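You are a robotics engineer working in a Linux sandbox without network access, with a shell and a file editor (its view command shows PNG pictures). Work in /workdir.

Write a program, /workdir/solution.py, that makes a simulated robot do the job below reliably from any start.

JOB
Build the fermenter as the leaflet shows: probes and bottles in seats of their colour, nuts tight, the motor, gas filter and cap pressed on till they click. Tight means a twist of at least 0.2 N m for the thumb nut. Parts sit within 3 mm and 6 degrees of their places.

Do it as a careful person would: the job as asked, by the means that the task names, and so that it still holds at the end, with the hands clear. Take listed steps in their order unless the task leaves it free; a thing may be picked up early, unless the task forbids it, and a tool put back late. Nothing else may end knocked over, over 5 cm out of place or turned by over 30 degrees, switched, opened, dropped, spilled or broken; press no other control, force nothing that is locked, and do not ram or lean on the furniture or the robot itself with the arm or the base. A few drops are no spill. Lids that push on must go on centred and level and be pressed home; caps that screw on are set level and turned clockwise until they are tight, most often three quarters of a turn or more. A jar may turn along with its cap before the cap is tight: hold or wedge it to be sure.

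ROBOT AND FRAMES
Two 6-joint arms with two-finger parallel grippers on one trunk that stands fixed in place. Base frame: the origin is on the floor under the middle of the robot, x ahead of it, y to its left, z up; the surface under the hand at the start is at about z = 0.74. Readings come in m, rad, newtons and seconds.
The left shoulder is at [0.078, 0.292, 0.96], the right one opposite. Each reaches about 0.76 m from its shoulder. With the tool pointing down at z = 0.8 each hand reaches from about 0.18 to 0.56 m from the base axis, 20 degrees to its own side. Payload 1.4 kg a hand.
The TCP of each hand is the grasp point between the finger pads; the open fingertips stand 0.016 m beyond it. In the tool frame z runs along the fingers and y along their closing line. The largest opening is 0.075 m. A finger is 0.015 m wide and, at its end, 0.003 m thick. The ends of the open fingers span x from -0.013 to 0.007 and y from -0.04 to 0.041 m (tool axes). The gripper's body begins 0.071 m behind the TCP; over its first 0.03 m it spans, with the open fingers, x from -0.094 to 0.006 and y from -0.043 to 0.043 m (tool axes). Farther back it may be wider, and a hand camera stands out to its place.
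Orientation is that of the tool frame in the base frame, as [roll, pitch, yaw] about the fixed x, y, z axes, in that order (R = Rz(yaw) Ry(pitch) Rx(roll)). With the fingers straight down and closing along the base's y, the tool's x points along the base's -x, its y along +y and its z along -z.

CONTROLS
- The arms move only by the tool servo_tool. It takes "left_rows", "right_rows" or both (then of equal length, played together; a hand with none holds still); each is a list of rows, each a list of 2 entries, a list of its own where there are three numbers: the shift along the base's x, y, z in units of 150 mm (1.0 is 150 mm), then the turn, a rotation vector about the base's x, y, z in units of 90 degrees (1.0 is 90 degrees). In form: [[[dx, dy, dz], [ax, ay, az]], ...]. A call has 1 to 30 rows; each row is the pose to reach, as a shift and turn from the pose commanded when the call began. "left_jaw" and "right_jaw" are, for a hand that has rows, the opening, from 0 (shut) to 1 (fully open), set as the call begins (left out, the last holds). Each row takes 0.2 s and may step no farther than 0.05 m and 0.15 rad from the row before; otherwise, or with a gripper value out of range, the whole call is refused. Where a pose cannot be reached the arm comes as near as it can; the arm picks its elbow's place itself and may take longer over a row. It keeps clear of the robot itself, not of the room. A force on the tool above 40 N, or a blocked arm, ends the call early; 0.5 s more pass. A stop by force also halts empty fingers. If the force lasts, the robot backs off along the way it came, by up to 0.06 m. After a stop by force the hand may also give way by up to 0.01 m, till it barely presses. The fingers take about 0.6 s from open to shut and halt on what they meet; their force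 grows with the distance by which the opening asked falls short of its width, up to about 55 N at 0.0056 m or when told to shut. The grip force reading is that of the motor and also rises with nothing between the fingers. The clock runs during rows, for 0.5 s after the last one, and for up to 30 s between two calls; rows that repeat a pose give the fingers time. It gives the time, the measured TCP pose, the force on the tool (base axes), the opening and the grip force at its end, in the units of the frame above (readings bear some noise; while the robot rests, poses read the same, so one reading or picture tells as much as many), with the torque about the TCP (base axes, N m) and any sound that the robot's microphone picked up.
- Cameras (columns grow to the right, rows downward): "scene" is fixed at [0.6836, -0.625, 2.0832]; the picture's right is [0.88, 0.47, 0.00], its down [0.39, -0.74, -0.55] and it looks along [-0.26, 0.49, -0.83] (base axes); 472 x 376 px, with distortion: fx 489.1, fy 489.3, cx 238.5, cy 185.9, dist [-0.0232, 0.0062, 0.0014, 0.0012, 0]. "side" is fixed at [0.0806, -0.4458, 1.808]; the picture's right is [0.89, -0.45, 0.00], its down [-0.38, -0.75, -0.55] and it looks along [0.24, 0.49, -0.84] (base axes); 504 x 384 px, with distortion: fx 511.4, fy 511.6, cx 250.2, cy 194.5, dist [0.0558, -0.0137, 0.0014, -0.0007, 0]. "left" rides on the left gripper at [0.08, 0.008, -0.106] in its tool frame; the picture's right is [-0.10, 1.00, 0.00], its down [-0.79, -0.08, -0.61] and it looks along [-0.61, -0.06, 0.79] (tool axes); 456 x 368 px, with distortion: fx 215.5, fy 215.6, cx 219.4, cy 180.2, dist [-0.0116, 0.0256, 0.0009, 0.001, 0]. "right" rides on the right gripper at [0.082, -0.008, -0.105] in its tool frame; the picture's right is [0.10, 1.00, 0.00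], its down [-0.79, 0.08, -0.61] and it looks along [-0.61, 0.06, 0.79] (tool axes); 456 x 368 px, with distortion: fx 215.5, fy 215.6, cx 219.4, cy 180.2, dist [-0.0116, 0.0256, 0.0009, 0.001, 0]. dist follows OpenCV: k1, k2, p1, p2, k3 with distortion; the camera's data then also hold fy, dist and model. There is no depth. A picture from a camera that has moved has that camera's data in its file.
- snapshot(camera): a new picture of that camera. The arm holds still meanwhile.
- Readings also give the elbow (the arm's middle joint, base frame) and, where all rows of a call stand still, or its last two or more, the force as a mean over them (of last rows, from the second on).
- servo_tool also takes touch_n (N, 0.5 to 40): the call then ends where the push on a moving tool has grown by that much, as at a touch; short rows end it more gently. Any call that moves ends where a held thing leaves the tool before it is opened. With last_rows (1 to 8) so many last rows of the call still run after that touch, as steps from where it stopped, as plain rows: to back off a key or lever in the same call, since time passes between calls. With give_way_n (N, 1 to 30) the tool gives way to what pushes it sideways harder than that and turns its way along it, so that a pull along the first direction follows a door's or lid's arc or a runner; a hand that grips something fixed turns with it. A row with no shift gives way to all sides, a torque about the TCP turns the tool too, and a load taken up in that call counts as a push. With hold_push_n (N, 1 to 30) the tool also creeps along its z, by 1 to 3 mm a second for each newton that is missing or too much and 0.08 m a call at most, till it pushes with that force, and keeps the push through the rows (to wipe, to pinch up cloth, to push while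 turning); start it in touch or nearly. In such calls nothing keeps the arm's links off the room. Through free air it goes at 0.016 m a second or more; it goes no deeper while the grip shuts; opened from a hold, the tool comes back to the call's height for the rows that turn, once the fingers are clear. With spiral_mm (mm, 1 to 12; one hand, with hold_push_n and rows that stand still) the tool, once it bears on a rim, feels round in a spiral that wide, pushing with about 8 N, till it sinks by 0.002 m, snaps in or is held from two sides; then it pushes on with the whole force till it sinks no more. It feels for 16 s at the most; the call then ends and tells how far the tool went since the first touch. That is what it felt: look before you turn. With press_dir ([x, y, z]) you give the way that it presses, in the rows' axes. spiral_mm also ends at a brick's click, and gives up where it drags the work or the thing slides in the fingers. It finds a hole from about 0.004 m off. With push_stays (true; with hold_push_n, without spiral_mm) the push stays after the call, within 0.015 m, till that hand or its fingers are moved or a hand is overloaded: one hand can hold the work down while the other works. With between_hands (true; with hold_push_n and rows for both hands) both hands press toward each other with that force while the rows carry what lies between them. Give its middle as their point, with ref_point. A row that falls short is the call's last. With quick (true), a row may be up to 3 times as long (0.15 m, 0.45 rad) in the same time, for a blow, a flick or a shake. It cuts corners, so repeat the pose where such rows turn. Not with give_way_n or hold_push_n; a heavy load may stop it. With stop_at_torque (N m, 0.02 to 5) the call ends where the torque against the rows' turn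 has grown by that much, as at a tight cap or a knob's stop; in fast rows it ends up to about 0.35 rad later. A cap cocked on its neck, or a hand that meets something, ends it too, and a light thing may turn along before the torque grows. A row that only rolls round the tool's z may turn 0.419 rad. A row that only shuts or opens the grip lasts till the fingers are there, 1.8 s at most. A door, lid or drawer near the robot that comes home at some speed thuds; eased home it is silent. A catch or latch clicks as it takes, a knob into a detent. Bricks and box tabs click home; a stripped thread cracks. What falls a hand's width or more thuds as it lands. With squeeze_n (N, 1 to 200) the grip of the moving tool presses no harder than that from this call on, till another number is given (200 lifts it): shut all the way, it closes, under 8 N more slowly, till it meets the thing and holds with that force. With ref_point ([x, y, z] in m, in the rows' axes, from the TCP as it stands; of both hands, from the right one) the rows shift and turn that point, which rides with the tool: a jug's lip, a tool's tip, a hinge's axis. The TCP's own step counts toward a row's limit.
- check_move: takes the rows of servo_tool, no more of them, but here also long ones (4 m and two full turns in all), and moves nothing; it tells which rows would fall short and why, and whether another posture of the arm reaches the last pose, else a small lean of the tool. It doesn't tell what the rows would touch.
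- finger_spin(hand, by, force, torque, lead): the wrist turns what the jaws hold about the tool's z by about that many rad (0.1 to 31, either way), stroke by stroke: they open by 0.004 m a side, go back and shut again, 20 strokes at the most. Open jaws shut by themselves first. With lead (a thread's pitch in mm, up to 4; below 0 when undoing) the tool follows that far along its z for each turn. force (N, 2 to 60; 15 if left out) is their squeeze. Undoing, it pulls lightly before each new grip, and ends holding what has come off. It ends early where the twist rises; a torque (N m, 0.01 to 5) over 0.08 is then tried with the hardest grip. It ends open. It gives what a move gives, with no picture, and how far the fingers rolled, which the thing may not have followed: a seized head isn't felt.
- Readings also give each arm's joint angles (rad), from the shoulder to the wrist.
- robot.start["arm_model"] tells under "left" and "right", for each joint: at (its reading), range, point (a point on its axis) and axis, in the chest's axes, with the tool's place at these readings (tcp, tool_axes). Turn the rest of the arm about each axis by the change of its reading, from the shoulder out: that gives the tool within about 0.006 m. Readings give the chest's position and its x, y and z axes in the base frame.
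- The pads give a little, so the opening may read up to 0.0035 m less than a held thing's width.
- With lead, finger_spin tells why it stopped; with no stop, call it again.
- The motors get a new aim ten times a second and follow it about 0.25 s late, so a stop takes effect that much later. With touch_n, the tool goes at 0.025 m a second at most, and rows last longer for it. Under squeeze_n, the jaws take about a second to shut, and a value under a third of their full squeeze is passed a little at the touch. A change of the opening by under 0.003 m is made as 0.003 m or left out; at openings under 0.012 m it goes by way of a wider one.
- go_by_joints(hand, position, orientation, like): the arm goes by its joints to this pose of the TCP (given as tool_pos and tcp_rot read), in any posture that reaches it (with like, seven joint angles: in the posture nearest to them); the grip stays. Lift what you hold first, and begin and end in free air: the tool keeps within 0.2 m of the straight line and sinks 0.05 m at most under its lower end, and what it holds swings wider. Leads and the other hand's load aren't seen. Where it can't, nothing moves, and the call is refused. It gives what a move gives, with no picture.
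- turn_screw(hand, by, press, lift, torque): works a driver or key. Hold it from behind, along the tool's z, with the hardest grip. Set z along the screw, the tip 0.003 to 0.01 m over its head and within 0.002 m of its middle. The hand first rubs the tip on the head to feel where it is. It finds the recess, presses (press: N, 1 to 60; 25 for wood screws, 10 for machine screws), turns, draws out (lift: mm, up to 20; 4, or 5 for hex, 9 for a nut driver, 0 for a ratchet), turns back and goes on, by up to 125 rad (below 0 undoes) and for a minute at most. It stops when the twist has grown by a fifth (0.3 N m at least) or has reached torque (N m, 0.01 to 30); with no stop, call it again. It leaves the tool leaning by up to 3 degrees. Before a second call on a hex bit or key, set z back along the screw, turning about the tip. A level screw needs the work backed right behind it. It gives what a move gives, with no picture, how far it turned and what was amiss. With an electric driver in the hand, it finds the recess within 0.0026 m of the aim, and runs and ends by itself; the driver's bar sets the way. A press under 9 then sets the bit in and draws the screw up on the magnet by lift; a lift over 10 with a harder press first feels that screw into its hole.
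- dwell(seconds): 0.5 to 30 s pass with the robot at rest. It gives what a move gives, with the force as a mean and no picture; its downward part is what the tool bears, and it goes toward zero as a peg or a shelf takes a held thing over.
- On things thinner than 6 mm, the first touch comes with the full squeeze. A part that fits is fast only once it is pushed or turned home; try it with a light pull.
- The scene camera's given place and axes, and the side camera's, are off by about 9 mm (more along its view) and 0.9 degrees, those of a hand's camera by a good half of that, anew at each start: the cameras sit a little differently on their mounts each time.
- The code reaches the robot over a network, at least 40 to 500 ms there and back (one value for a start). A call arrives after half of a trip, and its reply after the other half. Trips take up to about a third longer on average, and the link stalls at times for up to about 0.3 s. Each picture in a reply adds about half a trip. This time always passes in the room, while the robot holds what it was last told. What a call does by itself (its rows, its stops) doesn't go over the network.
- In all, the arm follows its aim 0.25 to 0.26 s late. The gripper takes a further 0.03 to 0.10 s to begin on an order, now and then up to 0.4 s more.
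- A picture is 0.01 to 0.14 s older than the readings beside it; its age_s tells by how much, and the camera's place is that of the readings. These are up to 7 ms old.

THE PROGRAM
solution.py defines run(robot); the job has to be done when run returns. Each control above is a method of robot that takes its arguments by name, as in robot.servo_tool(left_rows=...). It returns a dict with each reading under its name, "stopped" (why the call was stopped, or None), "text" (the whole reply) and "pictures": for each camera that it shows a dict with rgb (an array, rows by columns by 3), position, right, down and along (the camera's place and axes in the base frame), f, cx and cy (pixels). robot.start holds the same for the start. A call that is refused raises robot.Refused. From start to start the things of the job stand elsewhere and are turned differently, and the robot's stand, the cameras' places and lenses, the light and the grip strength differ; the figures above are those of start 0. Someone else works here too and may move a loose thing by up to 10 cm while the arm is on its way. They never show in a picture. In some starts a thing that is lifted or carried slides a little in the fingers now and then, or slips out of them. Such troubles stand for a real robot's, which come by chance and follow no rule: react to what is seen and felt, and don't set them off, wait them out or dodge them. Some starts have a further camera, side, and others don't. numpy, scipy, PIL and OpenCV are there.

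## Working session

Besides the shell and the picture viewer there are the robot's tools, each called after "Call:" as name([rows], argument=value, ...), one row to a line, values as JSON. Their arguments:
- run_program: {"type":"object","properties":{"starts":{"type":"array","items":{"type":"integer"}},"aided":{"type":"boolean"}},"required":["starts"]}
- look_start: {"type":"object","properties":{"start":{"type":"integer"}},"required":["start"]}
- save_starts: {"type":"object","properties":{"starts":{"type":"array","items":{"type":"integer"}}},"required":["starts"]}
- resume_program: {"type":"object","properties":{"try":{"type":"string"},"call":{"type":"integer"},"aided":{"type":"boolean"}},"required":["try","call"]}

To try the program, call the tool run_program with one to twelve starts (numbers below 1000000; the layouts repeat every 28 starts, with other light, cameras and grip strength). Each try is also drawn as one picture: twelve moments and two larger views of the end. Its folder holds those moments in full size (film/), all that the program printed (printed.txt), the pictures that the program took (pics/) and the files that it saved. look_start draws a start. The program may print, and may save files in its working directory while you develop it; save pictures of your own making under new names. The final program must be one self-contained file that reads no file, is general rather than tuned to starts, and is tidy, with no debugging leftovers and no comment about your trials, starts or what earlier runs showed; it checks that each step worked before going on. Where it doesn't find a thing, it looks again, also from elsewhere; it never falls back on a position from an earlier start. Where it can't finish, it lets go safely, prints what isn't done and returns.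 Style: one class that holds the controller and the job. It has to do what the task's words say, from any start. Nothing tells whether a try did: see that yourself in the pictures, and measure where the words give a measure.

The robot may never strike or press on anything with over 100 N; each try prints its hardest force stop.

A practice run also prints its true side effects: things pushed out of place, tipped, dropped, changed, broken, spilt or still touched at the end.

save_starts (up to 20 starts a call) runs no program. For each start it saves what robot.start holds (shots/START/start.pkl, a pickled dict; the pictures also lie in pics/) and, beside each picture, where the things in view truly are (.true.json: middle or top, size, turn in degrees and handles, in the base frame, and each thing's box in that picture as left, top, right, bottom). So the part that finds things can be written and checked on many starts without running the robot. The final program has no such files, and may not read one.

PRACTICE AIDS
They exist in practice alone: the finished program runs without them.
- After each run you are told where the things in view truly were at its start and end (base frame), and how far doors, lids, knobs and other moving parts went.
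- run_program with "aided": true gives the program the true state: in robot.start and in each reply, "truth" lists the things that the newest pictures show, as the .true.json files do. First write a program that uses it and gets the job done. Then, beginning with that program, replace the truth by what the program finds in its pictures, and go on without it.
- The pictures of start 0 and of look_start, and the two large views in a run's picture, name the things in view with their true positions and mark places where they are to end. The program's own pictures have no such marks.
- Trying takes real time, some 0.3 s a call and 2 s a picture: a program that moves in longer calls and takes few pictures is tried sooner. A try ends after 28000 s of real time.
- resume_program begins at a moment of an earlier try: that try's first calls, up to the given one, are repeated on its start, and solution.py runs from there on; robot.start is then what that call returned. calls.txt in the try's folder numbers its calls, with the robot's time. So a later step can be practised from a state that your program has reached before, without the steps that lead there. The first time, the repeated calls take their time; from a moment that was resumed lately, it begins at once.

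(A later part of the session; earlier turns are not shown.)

```bash
cd /workdir && cat src/d_vision.py
```

```text
# ---------------------------------------------------------------- shapes and rays

CELL, PLAN_CELL = 2 * MM, 3 * MM
MAP_CORNER = np.array([-0.1, -0.8])
MAP_SIZE = (520, 880)
WORK_AREA = (0.15, -0.66), (0.78, 0.84)
MARGINS = np.array([0, 2, 4, 8, 16, 28]) * MM


def make_shape(lathes=(), blocks=()):
    """A shape from turned profiles (x, y, [(r, z, paint)]) and convex blocks (corners, paint),
    both in mm, with sample points along its edges."""
    bands, hulls, points, tangents, corners = [], [], [], [], []
    for x, y, profile in lathes:
        centre = np.array([x, y, 0]) * MM
        for (r0, z0, _), (r1, z1, paint) in zip(profile, profile[1:]):
            bands.append((x * MM, y * MM, r0 * MM, z0 * MM, r1 * MM, z1 * MM, PAINT[paint]))
        for r, z in dict.fromkeys((r, z) for r, z, _ in profile if r > 0):
            count = int(np.sqrt(round(r) + 1) * 9)
            angles = np.arange(count) * 2 * np.pi / count
            ring = np.c_[np.cos(angles), np.sin(angles), 0 * angles] * r * MM
            points.append(centre + ring + UP * z * MM)
            tangents.append(np.cross(UP, ring) * 2 * np.pi / count)
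    for vertices, paint in blocks:
        vertices = np.array(vertices, float) * MM
        hull = ConvexHull(vertices)
        hulls.append((np.unique(hull.equations.round(6), axis=0), PAINT[paint]))
        corners.append(vertices)
        creases = sorted(sorted(set(hull.simplices[face]) & set(hull.simplices[other]))
                         for face, others in enumerate(hull.neighbors) for other in others
                         if face < other and hull.equations[face, :3] @ hull.equations[other, :3] < 0.8)
        for a, b in vertices[creases]:
            count = int(length(b - a) / (5.03 * MM)) + 1
            points.append(a + np.outer(np.arange(count) + 0.5, b - a) / count)
            tangents.append(np.tile((b - a) / count, (count, 1)))
    cloud = np.vstack(points + corners)
    centre = (cloud.min(0) + cloud.max(0)) / 2
    skin = np.vstack([cloud[::4], cloud[::4] * (1, 1, 0)]) if cloud[:, 2].min() > 10 * MM else cloud[::3]
    return Record(bands=np.array(bands).reshape(-1, 7), hulls=hulls, points=np.vstack(points), skin=skin,
                  tangents=np.vstack(tangents), centre=centre, reach=length(cloud - centre).max(),
                  low=cloud.min(0) - MM, high=cloud.max(0) + MM, height=cloud[:, 2].max())


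def box(x0, x1, y0, y1, z0, z1):
    return list(itertools.product((x0, x1), (y0, y1), (z0, z1)))


def tube(inner, outer, foot, top, paint, at=(0, 0)):
    corners = (inner, foot), (outer, foot), (outer, top), (inner, top), (inner, foot)
    return *at, [(r, z, paint) for r, z in corners]


def disc(radius, height, paint, at=(0, 0)):
    return *at, [(radius, height + 0.05, paint), (0, height + 0.05, paint)]


def stack(*levels, at=(0, 0), foot=0):
    """A solid profile from levels of (radius or a cone's two radii, top, paint)."""
    profile = [(0, foot, levels[0][2])]
    for radii, top, paint in levels:
        lower, upper = np.broadcast_to(radii, 2)
        radius, height, below = profile[-1]
        if lower != radius:
            profile.append((lower, height, paint if lower > radius else below))
        profile.append((upper, top, paint))
    return *at, profile + [(0, *profile[-1][1:])]


def shape_edges(shape, eye):
    """Points and steps along the creases of a shape and its outlines as seen from a point."""
    points, tangents = [shape.points], [shape.tangents]
    for x, y, r0, z0, r1, z1, _ in shape.bands:
        if z1 - z0 < 1.7 * MM:
            continue
        cosine = (r0 + (r1 - r0) * (eye[2] - z0) / (z1 - z0)) / (np.hypot(eye[0] - x, eye[1] - y) + 1e-9)
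        if abs(cosine) >= 1:
            continue
        count = int((z1 - z0) / (2.53 * MM)) + 1
        for side in (-1, 1):
            angle = np.arctan2(eye[1] - y, eye[0] - x) + side * np.arccos(cosine)
            c, s = np.cos(angle), np.sin(angle)
            step = np.array([(r1 - r0) * c, (r1 - r0) * s, z1 - z0]) / count
            points.append((x + r0 * c, y + r0 * s, z0) + (np.arange(count)[:, None] + 0.5) * step)
            tangents.append(np.broadcast_to(step, (count, 3)))
    return np.vstack(points), np.vstack(tangents)


def cast_shape(shape, eye, rays):
    """Depth, paint and surface normal where rays first meet a shape (all in its frame)."""
    count = len(rays)
    depth, paint, normal = np.full(count, np.inf), np.zeros(count, int), np.zeros((count, 3))
    rows = np.arange(count)
    if len(shape.bands):
        x, y, r0, z0, r1, z1, paints = shape.bands.T
        ex, ey = eye[0] - x, eye[1] - y
        dx, dy, dz = rays[:, :1], rays[:, 1:2], rays[:, 2:]
        flat = z0 == z1
        slope = (r1 - r0) / np.where(flat, 1, z1 - z0)
        r_eye = r0 + slope * (eye[2] - z0)
        dd, de, ee = dx * dx + dy * dy, dx * ex + dy * ey, ex * ex + ey * ey
        a, b = dd - (slope * dz) ** 2, de - r_eye * slope * dz
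        t = (-b - np.sign(z1 - z0) * np.sqrt(b * b - a * (ee - r_eye ** 2))) / a
        t = np.where(flat, (z0 - eye[2]) / dz, t)
        z, rr = eye[2] + t * dz, (dd * t + 2 * de) * t + ee
        within = np.where(flat, (rr - r0 * r0) * (rr - r1 * r1), (z - z0) * (z - z1)) <= 0
        t = np.where(within & (t > 0), t, np.inf)
        k = t.argmin(1)
        depth, paint = t[rows, k], paints[k].astype(int)
        outward = unit(np.c_[ex[k], ey[k]] + np.minimum(depth, 9)[:, None] * rays[:, :2])
        normal = unit(np.c_[outward * (z1 - z0)[k, None], (r0 - r1)[k]])
    for planes, hull_paint in shape.hulls:
        rate = rays @ planes[:, :3].T
        t = -(planes[:, :3] @ eye + planes[:, 3]) / rate
        entry = np.where(rate < 0, t, -np.inf)
        k = entry.argmax(1)
        near = entry[rows, k]
        hit = (near > 0) & (near < np.where(rate >= 0, t, np.inf).min(1)) & (near < depth)
        depth[hit], paint[hit], normal[hit] = near[hit], hull_paint, planes[k[hit], :3]
    return depth, paint, normal


def cast(scene, camera, rays):
    """Depth, paint, normal and owner of what rays (camera axes, z = 1) meet in a scene, which
    is a list of (shape, pose)."""
    eye, rays = camera[:3, 3], rays @ camera[:3, :3].T
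    with np.errstate(all="ignore"):
        depth = (TABLE_Z - eye[2]) / rays[:, 2]
        spot = eye[:2] + depth[:, None] * rays[:, :2]
        on_table = (depth > 0) & (abs(spot - (0.5, 0.1)) < (0.36, 0.8)).all(1)
        depth = np.where(on_table, depth, 9.0)
        paint = np.where(on_table, PAINT["table"], PAINT["unknown"])
        normal, owner = np.tile(UP, (len(rays), 1)), np.full(len(rays), -1)
        for index, (shape, frame) in enumerate(scene):
            local_eye, local = (eye - frame[:3, 3]) @ frame[:3, :3], rays @ frame[:3, :3]
            t0, t1 = (shape.low - local_eye) / local, (shape.high - local_eye) / local
            near = np.flatnonzero(np.minimum(t0, t1).max(1).clip(0) < np.maximum(t0, t1).min(1))
            if len(near):
                t, p, n = cast_shape(shape, local_eye, local[near])
                first = t < depth[near] + np.where(owner[near] < 0, 0.02, 0)
                near = near[first]
                depth[near], paint[near], owner[near] = t[first], p[first], index
                normal[near] = n[first] @ frame[:3, :3].T
    return depth, paint, normal, owner


def top_view(shape, frame):
    """The map cells that a shape covers, with its height and paint in each."""
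    corners = apply(frame, box(*np.c_[shape.low, shape.high].ravel()))
    (x0, y0), (x1, y1) = map_cells(corners.min(0)), map_cells(corners.max(0))
    cells = np.mgrid[x0:x1 + 1, y0:y1 + 1].reshape(2, -1).T
    eye = frame[:3, 3] + 30 * UP
    rays = np.c_[(cells * CELL + MAP_CORNER - eye[:2]) / 30, -np.ones(len(cells))]
    with np.errstate(all="ignore"):
        depth, paint, _ = cast_shape(shape, apply(inverse(frame), eye), rays @ frame[:3, :3])
    hit = np.isfinite(depth)
    return cells[hit], eye[2] - depth[hit], paint[hit]


def map_cells(points):
    return np.clip(((points[..., :2] - MAP_CORNER) / CELL + 0.5).astype(int), 0, np.subtract(MAP_SIZE, 1))


def heights_at(relief, points):
    cells = map_cells(points)
    return relief[cells[..., 0], cells[..., 1]]


# ---------------------------------------------------------------- pictures

def project(view, points):
    return points[..., :2] / np.maximum(points[..., 2:], 1e-3) * view.focal + view.centre


def pixel_rays(view, pixels):
    return np.c_[(pixels - view.centre) / view.focal, np.ones(len(pixels))]


def in_picture(view, pixels, margin=0):
    return ((pixels >= margin) & (pixels <= view.size - 1 - margin)).all(-1)


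def sample(image, pixels):
    """Image values at a two-dimensional array of pixel places."""
    return cv2.remap(image, pixels.astype(np.float32), None, cv2.INTER_LINEAR, borderMode=cv2.BORDER_REPLICATE)


def camera_pose(picture):
    axes = np.transpose([picture[key] for key in ("right", "down", "along")])
    return pose(picture["position"], Rotation.from_matrix(axes).as_matrix())


def make_view(picture):
    """An undistorted picture with its colours as (log brightness, red, blue) against the table's."""
    focal = np.array([picture["f"], picture.get("fy", picture["f"])])
    centre = np.array([picture["cx"], picture["cy"]])
    matrix = np.array([[focal[0], 0, centre[0]], [0, focal[1], centre[1]], [0, 0, 1]])
    rgb = np.asarray(picture["rgb"], np.float32)
    size = rgb.shape[1::-1]
    maps = cv2.initUndistortRectifyMap(matrix, np.array(picture.get("dist", np.zeros(5)), float), None, matrix,
                                       size, cv2.CV_32FC1)
    rgb = cv2.GaussianBlur(cv2.remap(rgb, *maps, cv2.INTER_CUBIC, borderMode=cv2.BORDER_REPLICATE), (0, 0), 0.55)
    view = Record(focal=focal, centre=centre, matrix=matrix, size=np.array(size), camera=camera_pose(picture))
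    pixels = np.mgrid[2:size[0]:4, 2:size[1]:4].reshape(2, -1).T
    logs = np.log(rgb[pixels[:, 1], pixels[:, 0]].clip(0) + 4)
    blueness = logs[:, 2] - logs[:, 0]
    usable = (abs(logs[:, 1] - logs[:, 0] - 0.53 * blueness) < 0.12) & (logs[:, 1] > 3.5) & (blueness < 0.85)
    usable &= (pixel_rays(view, pixels) @ view.camera[2, :3] < 0) | (usable.sum() < 50)
    if usable.sum() > 20:
        logs = logs[usable & (abs(blueness - np.percentile(blueness[usable], 93) + 0.04) < 0.08)]
    table = np.exp(np.median(logs, 0)) - 4
    view.rgb = (rgb * TABLE_RGB / table).clip(0).astype(np.float32)
    red, green, blue = cv2.split(view.rgb)
    grey = (red + green + blue) / 3 + 0.04
    view.colour = cv2.merge([np.log(grey), (red - green) / grey, (blue - (red + green) / 2) / grey])
    return view


def remoteness(view, shape, frame):
    """How far off a shape is, with allowance for its size; infinite outside the picture."""
    x, y, z = middle = apply(inverse(view.camera) @ frame, shape.centre)
    return length(middle) - 2 * shape.reach if max(abs(x), 1.2 * abs(y)) < z + 1.5 * shape.reach else np.inf


def likeness(colour, mean, spread):
    return 1 / (1 + np.square(np.square((colour - mean) / spread).sum(-1) / 9))


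def visible_edges(view, shape, frame, others):
    """The edge samples of a shape that show in a view, with the colours expected on their two
    sides and the rates at which a small move of the shape shifts them across the picture."""
    scene = [(shape, frame)] + others
    relative = inverse(view.camera) @ frame
    points, steps = shape_edges(shape, inverse(relative)[:3, 3])
    seen = apply(relative, points)
    pixels = project(view, seen)
    keep = np.flatnonzero(in_picture(view, pixels, 5) & (seen[:, 2] > 0.03))
    keep = keep[cast(scene, view.camera, pixel_rays(view, pixels[keep]))[0] > seen[keep, 2] - 0.7 * MM]
    along = (project(view, apply(relative, points[keep] + 0.01 * steps[keep])) - pixels[keep]) * 100
    across = unit(along[:, ::-1] * (1, -1))
    beside = pixel_rays(view, np.vstack([pixels[keep] - 0.8 * across, pixels[keep] + 0.8 * across]))
    depth, paint, normal, owner = (np.stack(np.split(both, 2)) for both in cast(scene, view.camera, beside))
    good = (paint[0] != paint[1]) | (abs(normal[0, :, 2] - normal[1, :, 2]) > 0.6)
    good &= (depth.min(0) > seen[keep, 2] - 12 * MM) & (np.choose(depth.argmin(0), owner) == 0)
    good &= (paint != PAINT["void"]).all(0)
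    keep, across, paint = keep[good], across[good], paint[:, good]
    colours = PAINT_SIDE[paint] + (PAINT_TOP[paint] - PAINT_SIDE[paint]) * normal[:, good, 2:]
    spreads = PAINT_SPREAD[paint]
    contrast = length((colours[1] - colours[0]) / np.hypot(*spreads))
    scaled = across * view.focal / seen[keep, 2:]
    gradient = np.c_[scaled, -(scaled * seen[keep, :2]).sum(1) / seen[keep, 2]] @ relative[:3, :3]
    return Record(pixels=pixels[keep], across=across, colours=colours, spreads=spreads,
                  weight=np.minimum(length(along[good]) / 4, 1) * np.clip(contrast / 2.5, 0.3, 1),
                  rates=np.c_[gradient, np.cross(points[keep], gradient)])


def find_edges(view, edges, reach):
    """For each edge sample, the offsets and merits of the three likeliest edges within reach."""
    offsets = np.arange(-reach - 2, reach + 2.1, 0.5)
    spots = edges.pixels[:, None] + offsets[:, None] * edges.across[:, None]
    aside = edges.across[:, None, ::-1] * (0.7, -0.7)
    rgb = sample(view.rgb, spots + aside) + sample(view.rgb, spots - aside)
    colour = sample(view.colour, spots)
    brightest = colour[:, 2 * reach - 2:2 * reach + 11, 0].max(1)
    shade = min(np.median(brightest - edges.colours[..., 0].max(0)), 0)
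    rise = rgb[:, 2:] - rgb[:, :-2]
    slope = np.sqrt(np.square(rise @ (0.3, 0.59, 0.11)) + 0.15 * np.square(rise).sum(-1))
    slope = slope[:, :-2] + 2 * slope[:, 1:-1] + slope[:, 2:]
    before, here, after = slope[:, 1:-3], slope[:, 2:-2], slope[:, 3:-1]
    peak = (here > before) & (here >= after)
    place = offsets[4:-4] + 0.25 * peak * (after - before) / np.maximum(2 * here - before - after, 1e-9)
    means, spreads = edges.colours[:, :, None] + (0.7 * shade, 0, 0), edges.spreads[:, :, None]
    step = means[1] - means[0]
    axis = step / np.square(spreads).sum(0)
    contrast = ((colour[:, 7:-1] - colour[:, 1:-7]) * axis).sum(-1) / ((step * axis).sum(-1) + 1e-6)
    match = 0.15 + likeness(colour[:, :-8], means[0], spreads[0])
    match *= 0.15 + likeness(colour[:, 8:], means[1], spreads[1])
    sharp = here / (rgb[:, 4:-4].mean(-1) + 0.3)
    merit = peak * np.clip(contrast * 2, 0, 1) * np.minimum(match, 1) * np.clip((sharp - 0.04) / 0.12, 0, 1)
    best = np.argsort(-merit * np.exp(-0.5 * (offsets[4:-4] / reach) ** 2), 1)[:, :3]
    return np.take_along_axis(place, best, 1), np.take_along_axis(merit, best, 1)


def likeliest_move(edges, offsets, merits, spread):
    """The move of a shape, out of a shrinking cloud of random ones, that meets the most edges."""
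    random = np.random.default_rng(0)
    some = random.permutation(len(offsets))[:200]
    rates, offsets, merits = edges.rates[some], offsets[some].T, (merits * edges.weight[:, None])[some].T
    values, vectors = np.linalg.eigh(spread)
    root = vectors * np.sqrt(values.clip(0))
    best, cloud = np.zeros((1, 6)), np.eye(6)
    for count in (600, 250, 250, 150, 150, 150):
        draws = np.vstack([np.zeros(6), best[0], random.multivariate_normal(best.mean(0), cloud, count)])
        shifts = draws @ (rates @ root).T
        tolerance = 0.8 + 0.4 * shifts.std(0).mean()
        scores = (merits / (1 + ((offsets - shifts[:, None]) / tolerance) ** 2)).max(1).sum(1)
        best = draws[np.argsort(0.004 * np.square(draws).sum(1) - scores / edges.weight[some].sum())[:15]]
        cloud = 1.3 * np.cov(best.T) + 0.05 * cloud
    return root @ best[0]


def fit_shape(view, shape, frame, spread, others):
    """Fits a shape, whose pose is unsure by a covariance, to a view. Gives what the view says about
    the move (information, pull), how much edge should show (evidence) and the share that does."""
    move, unsure = np.zeros(6), spread
    for _ in range(4):
        edges = visible_edges(view, shape, frame @ pose(move[:3], move[3:]), others)
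        if edges.weight.sum() < 3:
            return Record(evidence=0.0, support=0.0)
        rates, rows = edges.rates, np.arange(len(edges.rates))
        blur = np.sqrt(np.percentile((rates @ unsure * rates).sum(1), 90))
        offsets, merits = find_edges(view, edges, int(np.clip(2.5 * blur + 2, 3, 32)))
        step = likeliest_move(edges, offsets, merits, unsure) if blur > 1.5 else np.zeros(6)
        for tolerance in np.array([1.8, 1.2, 0.9, 0.9]) * max(1, blur / 5):
            chances = merits * np.exp(-0.5 * ((offsets - (rates @ step)[:, None]) / tolerance) ** 2)
            trust = chances.max(1) * edges.weight
            weighted = rates.T * trust / (0.6 * tolerance) ** 2
            information, pull = weighted @ rates, weighted @ (offsets[rows, chances.argmax(1)] + rates @ move)
            step = np.linalg.solve(np.eye(6) + spread @ information, spread @ pull) - move
        move, unsure = move + step, unsure * 0.12
        if blur < 5 and abs(rates @ step).max() < 2:
            break
    return Record(move=move, information=information, pull=pull, evidence=edges.weight.sum(),
                  support=trust.sum() / edges.weight.sum(), shift=np.sqrt(np.mean((rates @ move) ** 2)))


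def likely_places(views, shape, attitude, headings, taken, count):
    """The poses on the table, off the taken map cells, at which a shape's paints best match some views."""
    middle = np.array(MAP_SIZE) // 2
    cells, heights, paints = top_view(shape, pose((*(middle * CELL + MAP_CORNER), TABLE_Z)) @ attitude)
    covered = np.zeros(MAP_SIZE, np.uint8)
    covered[tuple(cells.T)] = 1
    around = np.argwhere(cv2.dilate(covered, np.ones((13, 13))) > cv2.dilate(covered, np.ones((7, 7))))
    keys = paints * 1000 + (heights / max(6 * MM, np.ptp(heights) / 5)).astype(int)
    groups = sorted((keys == key for key in np.unique(keys)), key=np.sum)[-6:]
    layers = [(cells[group], np.median(heights[group]), paints[group][0], group.sum() ** 0.3)
              for group in groups if group.sum() > 12]
    layers.append((around, TABLE_Z, PAINT["table"], 0.4 * sum(layer[3] for layer in layers)))
    (x0, y0), (x1, y1) = WORK_AREA
    grid = np.moveaxis(np.mgrid[x0:x1:PLAN_CELL, y0:y1:PLAN_CELL], 0, -1)
    free, (rows, columns) = ~heights_at(taken, grid), grid.shape[:2]
    width = int(3 * length(cells - middle).max() * CELL / PLAN_CELL) + 3
    scores = np.zeros((len(headings), rows, columns), np.float32)
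    for spots, height, paint, weight in layers:
        spots = (np.random.default_rng(0).permutation(spots)[:36] - middle) * CELL / PLAN_CELL
        plan = paint_plan(views, paint, height, free.shape)
        if paint != PAINT["table"]:
            plan -= 0.7 * cv2.blur(plan, (width, width)).clip(-0.25)
        plan = np.pad(np.float32(np.where(free, plan, -0.6) * weight / len(spots)), width)
        for score, heading in zip(scores, headings):
            for x, y in np.rint(spots @ hinge(UP, heading)[:2, :2].T).astype(int) + width:
                score += plan[x:x + rows, y:y + columns]
    best = scores.max(0)
    for _ in range(count):
        x, y = np.unravel_index(best.argmax(), best.shape)
        yield pose((*grid[x, y], TABLE_Z), UP * headings[scores[:, x, y].argmax()]) @ attitude
        cv2.circle(best, (int(y), int(x)), 5 + width // 16, -99.0, -1)


def paint_plan(views, paint, height, size):
    """A map of the work area that tells how well the views agree that there is a paint at a height."""
    colour = 0.7 * PAINT_TOP[paint] + 0.3 * PAINT_SIDE[paint]
    scaling = np.c_[np.eye(3), -colour] / (PAINT_SPREAD[paint] * (4.5, 2.7, 2.7))[:, None]
    plane = np.array([[0, PLAN_CELL, WORK_AREA[0][0]], [PLAN_CELL, 0, WORK_AREA[0][1]], [0, 0, height], [0, 0, 1]])
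    total = np.zeros((*size, 2), np.float32)
    for view in views:
        unlike = cv2.transform(np.square(cv2.transform(view.colour, scaling)), np.ones((1, 3)))
        votes = 1 / (1 + unlike * unlike) - 0.4
        warp = view.matrix @ (inverse(view.camera) @ plane)[:3]
        total += cv2.warpPerspective(cv2.merge([votes * view.open, view.open]), warp, size[::-1],
                                     flags=cv2.INTER_LINEAR | cv2.WARP_INVERSE_MAP)
    return total[..., 0] / (total[..., 1] + 0.3)


def open_table(view, scene):
    """A weight for each pixel: how closely it shows a part of the table with nothing known on it."""
    grid = np.mgrid[1.5:view.size[0]:4, 1.5:view.size[1]:4]
    rays = pixel_rays(view, grid.reshape(2, -1).T)
    depth, _, _, owner = cast(scene, view.camera, rays)
    weight = ((owner < 0) * np.clip((0.75 - depth) / 0.4, 0, 1)).reshape(grid.shape[1:]).T
    return cv2.resize(cv2.erode(weight.astype(np.float32), np.ones((2, 2))), tuple(view.size))


def reliefs_of(tops):
    """Height maps of top views, widened by each of the margins."""
    relief = np.full(MAP_SIZE, TABLE_Z, np.float32)
    for cells, heights, _ in tops:
        np.maximum.at(relief, tuple(cells.T), heights.astype(np.float32))
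    layers = [relief]
    for radius in np.rint(np.diff(MARGINS) / CELL).astype(int):
        brush = np.hypot(*np.mgrid[-radius:radius + 1, -radius:radius + 1]) < radius + 0.3
        layers.append(cv2.dilate(layers[-1], brush.astype(np.uint8)))
    return cv2.merge(layers)


def visibility(cameras, spots, relief):
    """How well each spot shows, past the hand and over a relief, from each pose of a hand camera."""
    sights = cameras[:, None, :3, 3] - spots
    x, y, z = np.moveaxis(-sights @ cameras[:, :3, :3], -1, 0)
    shown = (abs(x) < 0.92 * z) & (y < -0.2 * z) & (y > -0.76 * z)
    which, spot = np.nonzero(shown)
    slopes = sights[which, spot] / sights[which, spot, 2:]
    for height in (0.02, 0.04, 0.06, 0.08, 0.095, 0.105, 0.13, 0.17):
        points = spots[spot] + height * slopes
        shown[which, spot] &= heights_at(relief, points) < points[:, 2]
    return shown * np.clip((0.62 - length(sights)) / 0.22, 0, 1)
```

```bash
cd /workdir && ls runs | tail -12; grep -n "STEP\|END" runs/018_start10/log.txt | cut -c1-100; df -h /workdir | tail -1; free -m; nproc
```

```text
013_start27
013_start7
013_start8
014_start27
014_start3
015_start27
015_start3
016_start27
017_start27
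018_start10
018_start14
018_start5
58:[38 p14 100s c13] ==== STEP 0 vessel
83:[71 p19 161s c14] ==== STEP 1 cage
107:[98 p24 210s c16] ==== STEP 2 ring
132:[119 p29 250s c17] ==== STEP 3 head
160:[160 p35 319s c19] ==== STEP 4 nut
210:[228 p42 487s c22] ==== STEP 5 nut
262:[291 p50 651s c25] ==== STEP 6 nut
637:[662 p75 1328s c37] ==== STEP 7 stirrer
670:[713 p81 1416s c39] ==== STEP 8 green tube
696:[745 p86 1474s c40] ==== STEP 9 black tube
722:[771 p91 1528s c42] ==== STEP 10 blue probe
748:[806 p96 1590s c43] ==== STEP 11 yellow probe
774:[840 p101 1650s c45] ==== STEP 12 motor
802:[881 p106 1726s c47] ==== STEP 13 condenser
829:[912 p111 1784s c48] ==== STEP 14 cap
856:[951 p116 1851s c50] ==== STEP 15 filter
901:[1006 p125 1968s c55] ==== STEP 16 acid bottle
933:[1020 p126 1998s c56] END mem 263
/dev/vda        252G  2.3G   79G   3% /
               total        used        free      shared  buff/cache   available
Mem:            3984         324        3588          13         295        3660
Swap:              0           0           0
2
```

```bash
cd /workdir && sed -n 58,210p runs/018_start10/log.txt | cut -c1-190
```

```text
[38 p14 100s c13] ==== STEP 0 vessel
[38 p14 100s c13] plan left cost 0.5 [424.1 336.9 841.3] tilt 15 hd 15 home
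[40 p14 110s c13]  cross l [424.1 336.9 887.3] tilt 15 hd 15 err [-1.2  0.1 -2.4]
[41 p15 110s c13] look l base:0.62/108/0.5 vessel:0.83/136/1.1 cage:0.78/123/0.2 head:0.73/95/1.6
[42 p15 113s c13]  slide err [ 0.2 -0.1 -0.6] op 24.2 F [ 0.9 -0.5 -0.5] M [0.0, 0.0, 0.0]
[42 p15 113s c13]  steer [ 0.2 -0.1] -> [ 0.2 -0.1] 0
[43 p15 116s c13]  jaws (0,) op 5.1 F [0.8 0.8 0.1] M [0.13, -0.07, -0.01] 49.4
[44 p15 118s c13]  slide err [-1.4 -0.1 -4. ] op 5.1 F [ 2.  -0.1 -4.4] M [0.23, 0.1, -0.01]
[45 p16 118s c14] look l base:0.61/98/1.2 vessel:0.76/105/3.5 cage:0.79/63/0.3 head:0.70/101/0.3
[45 p16 118s c14]  hold moved [-0.4  0.6  0.2][ -3.6   6.6 -33.9] TRUE [ 60.3 222.7  88. ] z [ 34. 141.] tilt 1 yaw -82.0 est [ 59.6 223.5  88.2]
[46 p16 123s c14]  cross l [ 393.   115.9 1003.2] tilt 16 hd -17 err [-2.  -1.5 -6.2]
[47 p17 123s c14] look l base:0.41/364/1.2 rack:0.37/94/0.4 vessel:0.78/104/0.0 green :0.33/21/0.8 yellow:0.07/10/0.7
[47 p17 123s c14]  hold moved [-0.  0. -0.][-0.4 -0.3  0.2] TRUE [ -4.7  -3.3 207. ] z [153. 261.] tilt 1 yaw -114.0 est [ -4.   -2.5 207.7]
[48 p17 127s c14]  slide err [-1.8 -1.6 -0.5] op 5.1 F [-0.5  0.  -3.9] M [0.2, -0.04, -0.04]
[55 p17 137s c14]  steer [-5.2 -0.4] -> [ 0.1 -0.6] 7
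[56 p18 137s c14] look l base:0.41/426/2.2 rack:0.58/96/0.3 vessel:0.76/98/0.1 cage:0.72/31/0.5 green :0.64/34/0.4 blue p:0.55/15/0.3 yellow:0.59/27/0.3 cap:0.72/12/2.6
[56 p18 137s c14]  hold moved [-0.  0. -0.][-0.6 -0.1 -0.1] TRUE [ 2.3 -0.3 97. ] z [ 43. 151.] tilt 1 yaw -114.0 est [ 2.3 -0.2 98. ]
[64 p18 149s c14]  steer [1.1 1.3] -> [0.1 1.2] 8
[65 p18 151s c14]  dip in berth [-2.   2.5 20.7] axis [ 13.7 -20.4] gates [26.7] dq [-0.3 28.2 -2.8  3.2 -0.  -1. ] op 5.1 F [-0.5  0.5 -3.7] M [0.23, -0.02, 0.01]
[66 p18 154s c14]  slide err [ 0.6 -1.6  1.4] op 5.1 F [ 1.   0.6 -1.3] M [0.15, -0.09, 0.01]
[68 p18 156s c14]  press (4,) False in berth [ 0.9 -1.2  1.2] axis [-0.7 -0.2] op 5.1 F [-0.5  0.8  2.4] M [0.11, -0.13, -0.02]
[69 p18 158s c14]  jaws (0.013000000000000001,) op 13.0 F [-0.4 -0.4  0.2] M [0.0, 0.0, -0.01] 0.1
[70 p18 161s c14]  slide err [ 0.4 -0.8 -3.7] op 13.0 F [ 1.3 -1.2 -0.9] M [0.0, 0.02, 0.01]
[71 p19 161s c14] look l base:0.49/460/0.3 rack:0.79/103/0.2 vessel:0.81/118/1.0 cage:0.80/31/0.5 green :0.60/37/0.2 blue p:0.55/19/0.2 yellow:0.66/31/0.3 cap:0.48/12/0.3
[71 p19 161s c14]  LET GO vessel True in berth [ 0.2 -1.8  1.4] axis [-1.3  2.1] TRUE [ 0.3 -2.3 67. ] z [ 15. 120.] tilt 0 yaw -114.0 est [ 0.2 -1.6 68.2]
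[71 p19 161s c14] ==== STEP 1 cage
[71 p19 161s c14] plan left cost 0.8 [569.  369.4 836.3] tilt 20 hd -30 home
[72 p19 166s c14]  cross l [569.  369.4 869.9] tilt 20 hd -30 err [0.6 1.2 9.9]
[73 p20 166s c14] look l base:0.68/9/0.4 cage:0.73/268/0.8
[74 p20 169s c14]  slide err [-0.4  0.4  0.9] op 23.1 F [-3.1 -0.4  0. ] M [-0.01, -0.04, 0.06]
[74 p20 169s c14]  steer [-0.4  0.4] -> [-0.4  0.4] 0
[75 p20 172s c14]  jaws (0,) op 5.9 F [0.4 0.1 0. ] M [0.0, -0.03, -0.01] 49.6
[76 p20 174s c15]  slide err [ -3.5  -0.4 -15.1] op 5.9 F [ 2.3  0.6 -1.7] M [-0.03, 0.0, 0.02]
[77 p21 174s c15] look l base:0.65/16/1.2 cage:0.66/261/3.1
[77 p21 174s c15]  hold moved [ 0.6  0.7 -0.2][ -0.8  -4.8 -42.5] TRUE [207.2 344.7  67. ] z [ 21. 114.] tilt 2 yaw 155.0 est [206.2 346.2  68.2]
[78 p21 180s c15]  cross l [338.6  40.4 971.6] tilt 20 hd -62 err [-2.4 -0.6 -5.4]
[79 p22 180s c15] look l base:0.56/244/1.3 rack:0.74/33/0.1 vessel:0.54/52/1.8 cage:0.52/144/0.7 nut:0.59/27/1.2 green :0.72/4/0.1 motor:0.71/43/0.4 acid b:0.70/33/0.4
[79 p22 180s c15]  hold moved [ 0.1 -0.3  0.2][-2.9 -1.2 -2. ] TRUE [ -4.7  -3.3 171. ] z [126. 216.] tilt 1 yaw 123.0 est [ -4.6  -2.6 174.4]
[80 p22 182s c15]  slide err [-1.8 -1.4 -0.5] op 5.9 F [ 0.   0.  -0.7] M [-0.01, 0.04, -0.01]
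[84 p22 188s c15]  steer [-2.6 -1.3] -> [ 0.  -0.2] 4
[85 p23 188s c15] look l base:0.57/248/0.4 rack:0.77/46/0.3 vessel:0.56/49/0.4 cage:0.51/151/0.6 nut:0.62/28/0.2 green :0.58/8/0.1 motor:0.72/44/0.2 acid b:0.67/33/0.2
[85 p23 188s c15]  hold moved [ 0.1 -0.1  0.1][-0.7 -0.1 -1.1] TRUE [  1.3  -3.3 169. ] z [124. 213.] tilt 1 yaw 123.0 est [  0.8  -2.5 173.1]
[93 p23 200s c15]  steer [0.3 0.2] -> [-1.2 -0.1] 8
[94 p23 202s c15]  dip in berth [-3.1 -0.1 92.9] axis [ 20.4 -14.8] gates [100.] dq [ 1.6 27.9  0.1  1.4  1.   0.4] op 5.9 F [-0.3  0.3 -0.7] M [0.01, 0.05, 0.01]
[95 p23 206s c15]  slide err [-2.4 -0.8  5.9] op 5.9 F [ 0.4 -0.8  4.9] M [0.03, 0.11, 0.03]
[96 p23 208s c15]  jaws (0.009,) op 9.9 F [ 1.  -0.8  0.2] M [-0.02, 0.01, -0.05] 0.0
[97 p23 210s c15]  slide err [-0.4  0.1 -1.6] op 9.9 F [ 0.6 -1.2  0.3] M [0.03, 0.01, -0.02]
[98 p24 210s c16] look l base:0.55/279/1.6 rack:0.81/26/0.2 vessel:0.77/128/1.2 cage:0.47/117/3.9 nut:0.55/28/0.1 green :0.52/12/0.1 blue p:0.42/9/0.1 motor:0.69/46/0.1 cap:0.23/10/0.3 acid 
[98 p24 210s c16]  LET GO cage True in berth [-4.1  0.6  1.9] axis [ 2.3 -2. ] TRUE [-2.7 -1.3 64. ] z [ 20. 108.] tilt 0 yaw 123.0 est [-3.8  0.9 69.9]
[98 p24 210s c16] ==== STEP 2 ring
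[98 p24 210s c16] plan left cost 3.0 [303.8 267.4 760.8] tilt 5 hd 45 home
[100 p24 218s c16]  cross l [303.8 267.4 798.8] tilt 5 hd 45 err [-2.8 -2.9 -5.6]
[101 p25 218s c16] look l base:0.67/132/1.4 ring:0.64/165/0.7 head:0.82/55/0.8
[102 p25 221s c16]  slide err [-0.6 -0.2 -0.2] op 28.8 F [ 0.1  0.5 -0.8] M [0.01, 0.0, 0.01]
[102 p25 221s c16]  steer [-0.5 -0.3] -> [-0.5 -0.3] 0
[103 p25 224s c16]  jaws (0,) op 10.6 F [ 0.1 -0.9  0.4] M [-0.03, 0.04, 0.01] 36.7
[104 p25 226s c16]  slide err [ 2.3 -0.  -0.8] op 10.6 F [ 1.  -1.1 -1.3] M [-0.01, 0.03, -0.02]
[105 p26 226s c16] look l base:0.68/133/0.5 ring:0.65/145/1.7 head:0.79/66/0.2
[105 p26 226s c16]  hold moved [-0.2 -0.2 -0. ][-5.1 -9.2 13.6] TRUE [-112.7  248.7   47. ] z [39. 55.] tilt 0 yaw -94.0 est [-112.8  248.4   47.3]
[106 p26 231s c16]  cross l [378.1   3.1 901.4] tilt 5 hd 1 err [ 1.2 -1.4  7.3]
[107 p27 231s c17] look l base:0.45/375/1.2 rack:0.83/169/0.2 vessel:0.67/90/2.3 cage:0.40/96/1.7 ring:0.66/144/0.1 green :0.69/48/0.5 blue p:0.67/15/0.3 yellow:0.83/36/0.2 acid b:0.64/44/0.
[107 p27 231s c17]  hold moved [-0. -0. -0.][-0.4  1.3  0.2] TRUE [  1.3  -4.3 155. ] z [146. 164.] tilt 0 yaw -138.0 est [  1.1  -3.5 156.9]
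[108 p27 234s c17]  slide err [ 0.5 -1.6  2.8] op 10.6 F [ 0.5 -0.1 -0.2] M [-0.04, 0.0, -0.01]
[108 p27 234s c17]  steer [-0.2 -0.4] -> [-0.2 -0.4] 0
[109 p28 234s c17] look l base:0.43/383/0.6 rack:0.82/163/0.3 vessel:0.58/69/1.3 cage:0.43/109/0.5 ring:0.64/143/0.2 green :0.67/30/0.4 blue p:0.59/15/0.4 yellow:0.83/40/0.4 acid b:0.51/29/0
[109 p28 234s c17]  hold moved [-0.  0. -0.][0.3 0.1 0.7] TRUE [  1.3  -3.3 137. ] z [129. 145.] tilt 0 yaw -138.0 est [  1.   -2.9 138.8]
[112 p28 239s c17]  steer [0.3 0.2] -> [-0.1 -0. ] 3
[113 p28 241s c17]  dip in berth [-1.5  0.4  6.5] axis [ 23.5 -17.4] gates [12.] dq [ 0.1 35.2 -0.6  0.2  0.8  0.4] op 10.6 F [-2.5  1.4 -0.2] M [-0.03, 0.0, -0.02]
[114 p28 243s c17]  slide err [-1.3  0.3 -0.5] op 10.6 F [ 1.3 -0.5  0.9] M [-0.01, -0.02, -0.03]
[116 p28 246s c17]  press (4,) False in berth [-1.  -0.3 -0.4] axis [ 4.2 -5.4] op 10.6 F [-0.2  0.6  2.5] M [-0.08, -0.08, -0.03]
[117 p28 248s c17]  jaws (0.018,) op 17.6 F [-1.   0.6  0.1] M [0.02, -0.04, 0.02] 0.0
[118 p28 250s c17]  slide err [-0.4 -0.2 -3.3] op 17.6 F [ 1.3 -1.1  0.1] M [-0.01, 0.01, 0.01]
[119 p29 250s c17] look l base:0.47/389/0.8 rack:0.83/159/0.2 vessel:0.63/22/0.7 cage:0.37/115/0.3 ring:0.66/164/0.7 green :0.71/31/0.4 blue p:0.64/15/0.2 yellow:0.84/40/0.2 cap:0.89/16/2.6 
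[119 p29 250s c17]  LET GO ring True in berth [-1.1  0.4 -0.9] axis [2.  3.5] TRUE [ -0.7  -1.3 116. ] z [108. 124.] tilt 0 yaw -138.0 est [ -1.3  -0.8 117.7]
[119 p29 250s c17] ==== STEP 3 head
[119 p29 250s c17] plan left cost 0.1 [339.7 528.  773.2] tilt 10 hd 10 home
[122 p29 259s c17]  cross l [339.7 528.  812.2] tilt 10 hd 10 err [-3.3 -2.1 -1.9]
[123 p30 259s c17] look l head:0.80/286/0.5
[124 p30 262s c17]  slide err [1.1 0.8 0.7] op 42.7 F [0.9 0.4 1.1] M [0.0, 0.01, 0.02]
[125 p31 262s c17] look l head:0.79/294/0.3
[131 p31 271s c17]  steer [1.2 0.6] -> [-0.4 -0.3] 6
[132 p31 273s c17]  slide err [0.5 0.8 1.7] op 42.7 F [-1.1 -0.2  0. ] M [0.04, 0.07, 0.01]
[134 p31 276s c18]  steer [0.5 0.8] -> [0.  0.4] 2
[135 p31 279s c18]  jaws (0,) op 37.6 F [-0.3  1.8  1. ] M [-0.15, 0.04, -0.02] 37.0
[136 p31 281s c18]  slide err [-1.8 -0.8 -3.7] op 37.6 F [ 0.3  0.6 -4.4] M [-0.01, 0.02, -0.02]
[137 p32 281s c18] look l head:0.76/291/0.2
[137 p32 281s c18]  hold moved [-0.2 -0.1  0.3][ 1.4 -0.3  0.9] TRUE [-26.7 467.7  51. ] z [34. 67.] tilt 1 yaw -80.0 est [-40.5 466.5  50.5]
[138 p32 287s c18]  cross l [378.5  61.8 937.7] tilt 10 hd 0 err [-2.7 -2.9  1.1]
[139 p33 287s c18] look l base:0.58/134/1.5 rack:0.85/106/0.5 cage:0.21/8/0.1 ring:0.61/28/0.7 head:0.81/269/0.0 green :0.66/19/0.3 blue p:0.63/9/0.2 yellow:0.78/32/0.2 acid b:0.36/10/0.2
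[139 p33 287s c18]  hold moved [ 0.  0. -0.][ 0.2 -0.1 -0. ] TRUE [  9.3  -4.3 178. ] z [162. 194.] tilt 0 yaw -91.0 est [ -4.   -3.5 178. ]
[140 p33 290s c18]  slide err [-1.8 -1.2 -1.3] op 37.6 F [-1.3  0.8 -5.1] M [0.01, 0.0, -0.03]
[144 p33 296s c18]  steer [-2.5 -0.8 -0.2] -> [-0.  -0.  -0.1] 4
[145 p34 296s c19] look l base:0.55/131/1.1 rack:0.84/107/1.2 cage:0.13/7/0.1 ring:0.71/32/1.1 head:0.82/270/0.0 green :0.57/16/0.7 yellow:0.79/31/0.6
[145 p34 296s c19]  hold moved [-0.  0.  0.][ 0.  -0.1  0.1] TRUE [ 15.3  -0.3 167. ] z [151. 183.] tilt 1 yaw -90.0 est [  1.7   0.2 167.1]
[153 p34 308s c19]  steer [1.2 0.7 0.1] -> [-1.4  0.9  0.1] 8
[154 p34 310s c19]  dip in berth [-1.1  0.8 19.2] axis [ 15.7 -16.2] gates [24.5] dq [-0.2 20.7  0.5 -6.  -1.  -0.2] op 37.6 F [ 0.6 -0.1 -3.5] M [0.03, 0.04, -0.02]
[155 p34 312s c19]  slide err [-0.8 -0.2  0.7] op 37.6 F [ 0.2 -1.5 -1.8] M [-0.06, 0.09, -0.04]
[157 p34 315s c19]  press (4,) False in berth [-0.6 -0.4  0.4] axis [ 2.8 -2.3] op 37.6 F [-0.4  1.1 -0.1] M [-0.21, 0.02, 0.02]
[158 p34 317s c19]  jaws (0.0422,) op 42.7 F [-0.9  0.4  0.3] M [0.0, -0.04, -0.05] 0.0
[159 p34 319s c19]  slide err [-0.3 -0.2 -3.8] op 42.7 F [ 3.2 -1.8  0.9] M [0.02, 0.03, 0.0]
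[160 p35 319s c19] look l base:0.55/147/0.4 rack:0.81/129/0.5 cage:0.15/7/0.0 ring:0.79/14/0.1 head:0.85/267/0.4 green :0.62/15/0.0 blue p:0.76/4/0.0 yellow:0.78/34/0.2
[160 p35 319s c19]  LET GO head True in berth [-0.7 -0.2  0.4] axis [-1.9  1.9] TRUE [ 13.3  -0.3 139. ] z [124. 154.] tilt 0 yaw -90.0 est [ -0.7  -0.1 139.2]
[160 p35 319s c19] ==== STEP 4 nut
[160 p35 319s c19] plan left cost 1.5 [251.6 -44.1 761.2] tilt 15 hd -75 home
[161 p35 326s c19]  cross l [251.6 -44.1 801.2] tilt 15 hd -75 err [-0.5  1.5 -2.7]
[162 p36 326s c20] look l base:0.59/197/1.2 rack:0.82/51/0.8 cage:0.00/4/0.0 nut:0.57/42/0.4 yellow:0.83/33/1.0 motor:0.70/25/0.1 acid b:0.49/6/0.0
[163 p36 329s c20]  slide err [ 0.8 -2.3  2.3] op 45.8 F [0.4 0.8 0.4] M [0.01, 0.01, 0.03]
[167 p36 335s c20]  steer [ 0.8 -2.3] -> [ 0.1 -0.5] 4
[168 p36 337s c20]  jaws (0,) op 26.6 F [ 0.  -0.8  0.1] M [0.04, -0.01, 0.02] 35.8
[169 p36 339s c20]  slide err [-0.3 -0.4 -4.5] op 26.6 F [ 1.9 -1.  -1.4] M [0.04, 0.03, 0.03]
[170 p37 339s c20] look l base:0.59/204/3.3 rack:0.86/52/0.4 cage:0.00/4/0.0 nut:0.73/40/0.7 yellow:0.87/36/0.4 motor:0.71/18/0.1
[170 p37 339s c20]  hold moved [-0.7 -0.3  0.1][-10.2  -7.8   2.4] TRUE [-128.7 -108.3   44. ] z [35. 54.] tilt 1 yaw 155.0 est [-128.3 -108.2   44.3]
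[171 p37 345s c20]  cross l [456.8  63.8 934. ] tilt 14 hd -30 err [ 0.2 -2.2 -4.8]
[172 p38 345s c20] look l base:0.58/34/0.8 rack:0.83/139/2.0 head:0.77/176/0.7 nut:0.67/42/0.1 green :0.67/23/0.6 blue p:0.63/25/0.4 yellow:0.83/20/0.5 acid b:0.35/10/0.2
[172 p38 345s c20]  hold moved [-0.1 -0.   0.2][-3.9  0.2  1. ] TRUE [ 79.3  -1.3 175. ] z [165. 185.] tilt 1 yaw -160.0 est [ 78.8  -0.8 175.4]
[173 p38 347s c20]  slide err [-0.1  0.  -4.2] op 26.6 F [ 3.3 -1.9  2.2] M [0.0, 0.03, 0.01]
[174 p38 349s c20]  slide err [-0.4  0.1 -7.1] op 26.6 F [ 2.7 -1.8 -0.3] M [0.07, 0.0, 0.01]
[175 p38 350s c20]  steer [-0.7  0.4] -> [-0. -0.] 1
[176 p39 350s c21] look l base:0.85/19/0.4 rack:0.80/139/0.5 head:0.74/195/1.2 nut:0.65/42/0.0 green :0.73/24/0.1 blue p:0.69/26/0.3 yellow:0.83/22/0.1 acid b:0.34/10/0.2
[176 p39 350s c21]  hold moved [-0.1 -0.   0.1][-1.1  1.4  0.2] TRUE [ 78.3  -1.3 158. ] z [148. 168.] tilt 1 yaw -161.0 est [ 77.7  -1.  158.6]
[184 p39 363s c21]  steer [-0.4 -0.9] -> [0. 0.] 8
[185 p39 365s c21]  dip in berth [-0.9  0.7  2.8] axis [ 15.8 -19. ] gates [6.9] dq [ 0.3  5.3  5.3 -3.6  0.   0.3] op 26.6 F [-1.8  0.9 -0.4] M [-0.02, 0.0, 0.02]
[186 p39 367s c21]  slide err [-0.2 -0.   0.2] op 26.6 F [ 1.9 -1.   2. ] M [0.05, 0.07, 0.02]
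[188 p39 370s c21]  press (4,) False in berth [ 0.2 -0.1  0.1] axis [-0.9 -8. ] op 26.6 F [-1.3  0.3  0.3] M [-0.12, 0.06, 0.02]
[189 p39 371s c21]  jaws (0.034,) op 33.7 F [-1.5  1.  -0.2] M [-0.01, -0.03, -0.01] 0.1
[190 p39 374s c21]  slide err [ 1.  -1.2  4.8] op 33.7 F [-0.9  0.8  0.1] M [-0.01, -0.01, -0.01]
[191 p40 374s c21] look l base:0.76/31/0.9 rack:0.81/146/0.4 head:0.80/158/0.3 nut:0.66/42/0.5 green :0.74/24/0.2 blue p:0.68/23/0.1 yellow:0.83/19/0.2 acid b:0.45/14/0.2
[191 p40 374s c21]  LET GO nut True in berth [ 0.3  0.3 -0.2] axis [ 0.6 -2.7] TRUE [ 78.3  -0.3 151. ] z [141. 160.] tilt 0 yaw -161.0 est [ 78.2   0.3 150.7]
[191 p40 374s c21] stroke left 9.167127586165016 [-3.7  0.  20.9] tilt 20 hd -0 [390. 270.]
[192 p40 378s c21]  cross l [456.3  60.2 932.1] tilt 20 hd 26 err [-0.1  0.  -8. ]
[193 p41 378s c21] look l base:0.89/30/0.6 rack:0.88/15/0.5 head:0.86/153/0.4 nut:0.70/43/0.2 cap:0.93/21/0.4 filter:0.81/45/1.1
[194 p41 381s c22]  slide err [ 0.6  0.9 -7.6] op 38.5 F [ 2.5 -1.7  0.1] M [-0.01, -0.01, 0.0]
[195 p41 385s c22] turned [ 0.6  1.  -7.6] [ -7.4   0.9 -26.7  26.5 -26.3 -19.2] op 27.3 F [-4.4  2.5  0.1] M [0.06, 0.06, 0.08] 14.5
[197 p41 391s c22] turned [1.6 0.6 3.8] [ -4.   23.6 -27.7  21.8 -16.1 -17. ] op 27.3 F [-3.4  1.7 -0.8] M [-0.01, 0.05, 0.06] 12.2
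[199 p41 398s c22] turned [1.9 1.1 3. ] [ -6.2  20.5 -27.6  25.8 -16.5 -20.3] op 26.6 F [-3.8  2.   0.6] M [0.02, 0.13, 0.07] 12.3
[201 p41 404s c22] turned [2.6 1.2 4.6] [ -6.3  23.3 -22.9  21.5 -15.1 -20.3] op 27.1 F [-4.4  1.4  0.6] M [0.04, 0.09, 0.08] 14.0
[203 p41 411s c22] turned [2.5 1.5 3.2] [ -6.3  16.3 -13.   13.4 -14.1 -19.7] op 27.5 F [-2.5 -0.1  0.4] M [0.02, 0.05, 0.07] 13.3
[205 p41 417s c22] turned [1.5 1.3 2.5] [ -7.6  16.1 -16.1  15.9 -21.9 -22. ] op 27.1 F [-4.3  2.   0.1] M [0.0, 0.05, 0.06] 13.6
[207 p41 424s c22] turned [2.2 1.4 4.2] [ -6.6  23.3 -24.1  22.2 -17.1 -22.4] op 26.6 F [-3.8  0.9  0.3] M [0.09, 0.11, 0.05] 13.4
[209 p41 430s c22] turned [2.1 1.  2.8] [ -6.3  22.6 -26.7  24.9 -16.7 -20. ] op 27.3 F [-4.1  2.3 -0.3] M [0.03, 0.06, 0.05] 13.8
[211 p41 437s c22] turned [1.9 0.7 3.3] [ -5.6  21.2 -23.4  20.4 -16.3 -18.6] op 27.5 F [-3.7  1.5 -0.4] M [0.01, 0.1, 0.04] 13.5
[213 p41 443s c22] turned [1.8 1.1 3.7] [ -6.4  19.1 -21.6  18.9 -19.9 -20. ] op 26.8 F [-3.7  1.6 -0.1] M [0.03, 0.11, 0.06] 10.8
[215 p41 450s c22] turned [2.2 0.7 3.3] [ -5.   21.4 -23.   21.  -13.6 -17.4] op 27.1 F [-2.3  0.7  0.1] M [0.01, 0.11, 0.07] 13.9
[217 p41 456s c22] turned [2.5 0.2 3.3] [ -6.5  22.9 -25.8  24.4 -17.  -22.3] op 27.5 F [-4.4  1.6 -0.4] M [0.0, 0.11, 0.07] 14.0
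[219 p41 463s c22] turned [ 2.3 -0.3  3.4] [ -4.2  20.8 -25.6  20.1 -14.7 -14.6] op 27.1 F [-3.5  1.9 -0.6] M [0.04, 0.05, 0.03] 11.4
[221 p41 470s c22] turned [1.5 0.3 2.2] [ -6.7  11.9 -16.8  15.2 -20.8 -17.6] op 26.6 F [-3.3  1.8 -0.4] M [0.03, 0.15, 0.04] 12.8
[223 p41 476s c22] turned [1.4 0.1 2.4] [ -6.4  22.4 -26.6  23.7 -18.4 -19.9] op 27.3 F [-4.9  1.5 -0.1] M [0.04, 0.1, 0.06] 13.3
[225 p41 483s c22] turned [1.6 1.2 3.1] [ -6.1  21.4 -22.2  20.1 -16.1 -15.7] op 27.5 F [-3.8  1.1 -0.4] M [-0.02, 0.07, 0.06] 13.8
[226 p41 484s c22]  jaws (0.039,) op 39.4 F [-2.   1.1 -0.4] M [0.02, -0.02, 0.01] 0.0
[227 p41 487s c22]  slide err [ 0.6 -0.6 -0.3] op 39.4 F [-1.9  1.6 -0.6] M [0.0, -0.02, 0.03]
[228 p42 487s c22] look l base:0.68/68/0.3 rack:0.94/64/0.7 cage:0.25/10/0.1 ring:0.94/11/1.3 head:0.73/257/0.4 nut:0.66/44/0.4 green :0.26/8/0.1 yellow:0.70/13/0.1 cap:0.88/20/0.4
[228 p42 487s c22] TRUE [ 78.3  -0.3 145. ] z [135. 154.] tilt 0 yaw -144.0 est [ 77.7   0.3 145.1]
[228 p42 487s c22] ==== STEP 5 nut
```

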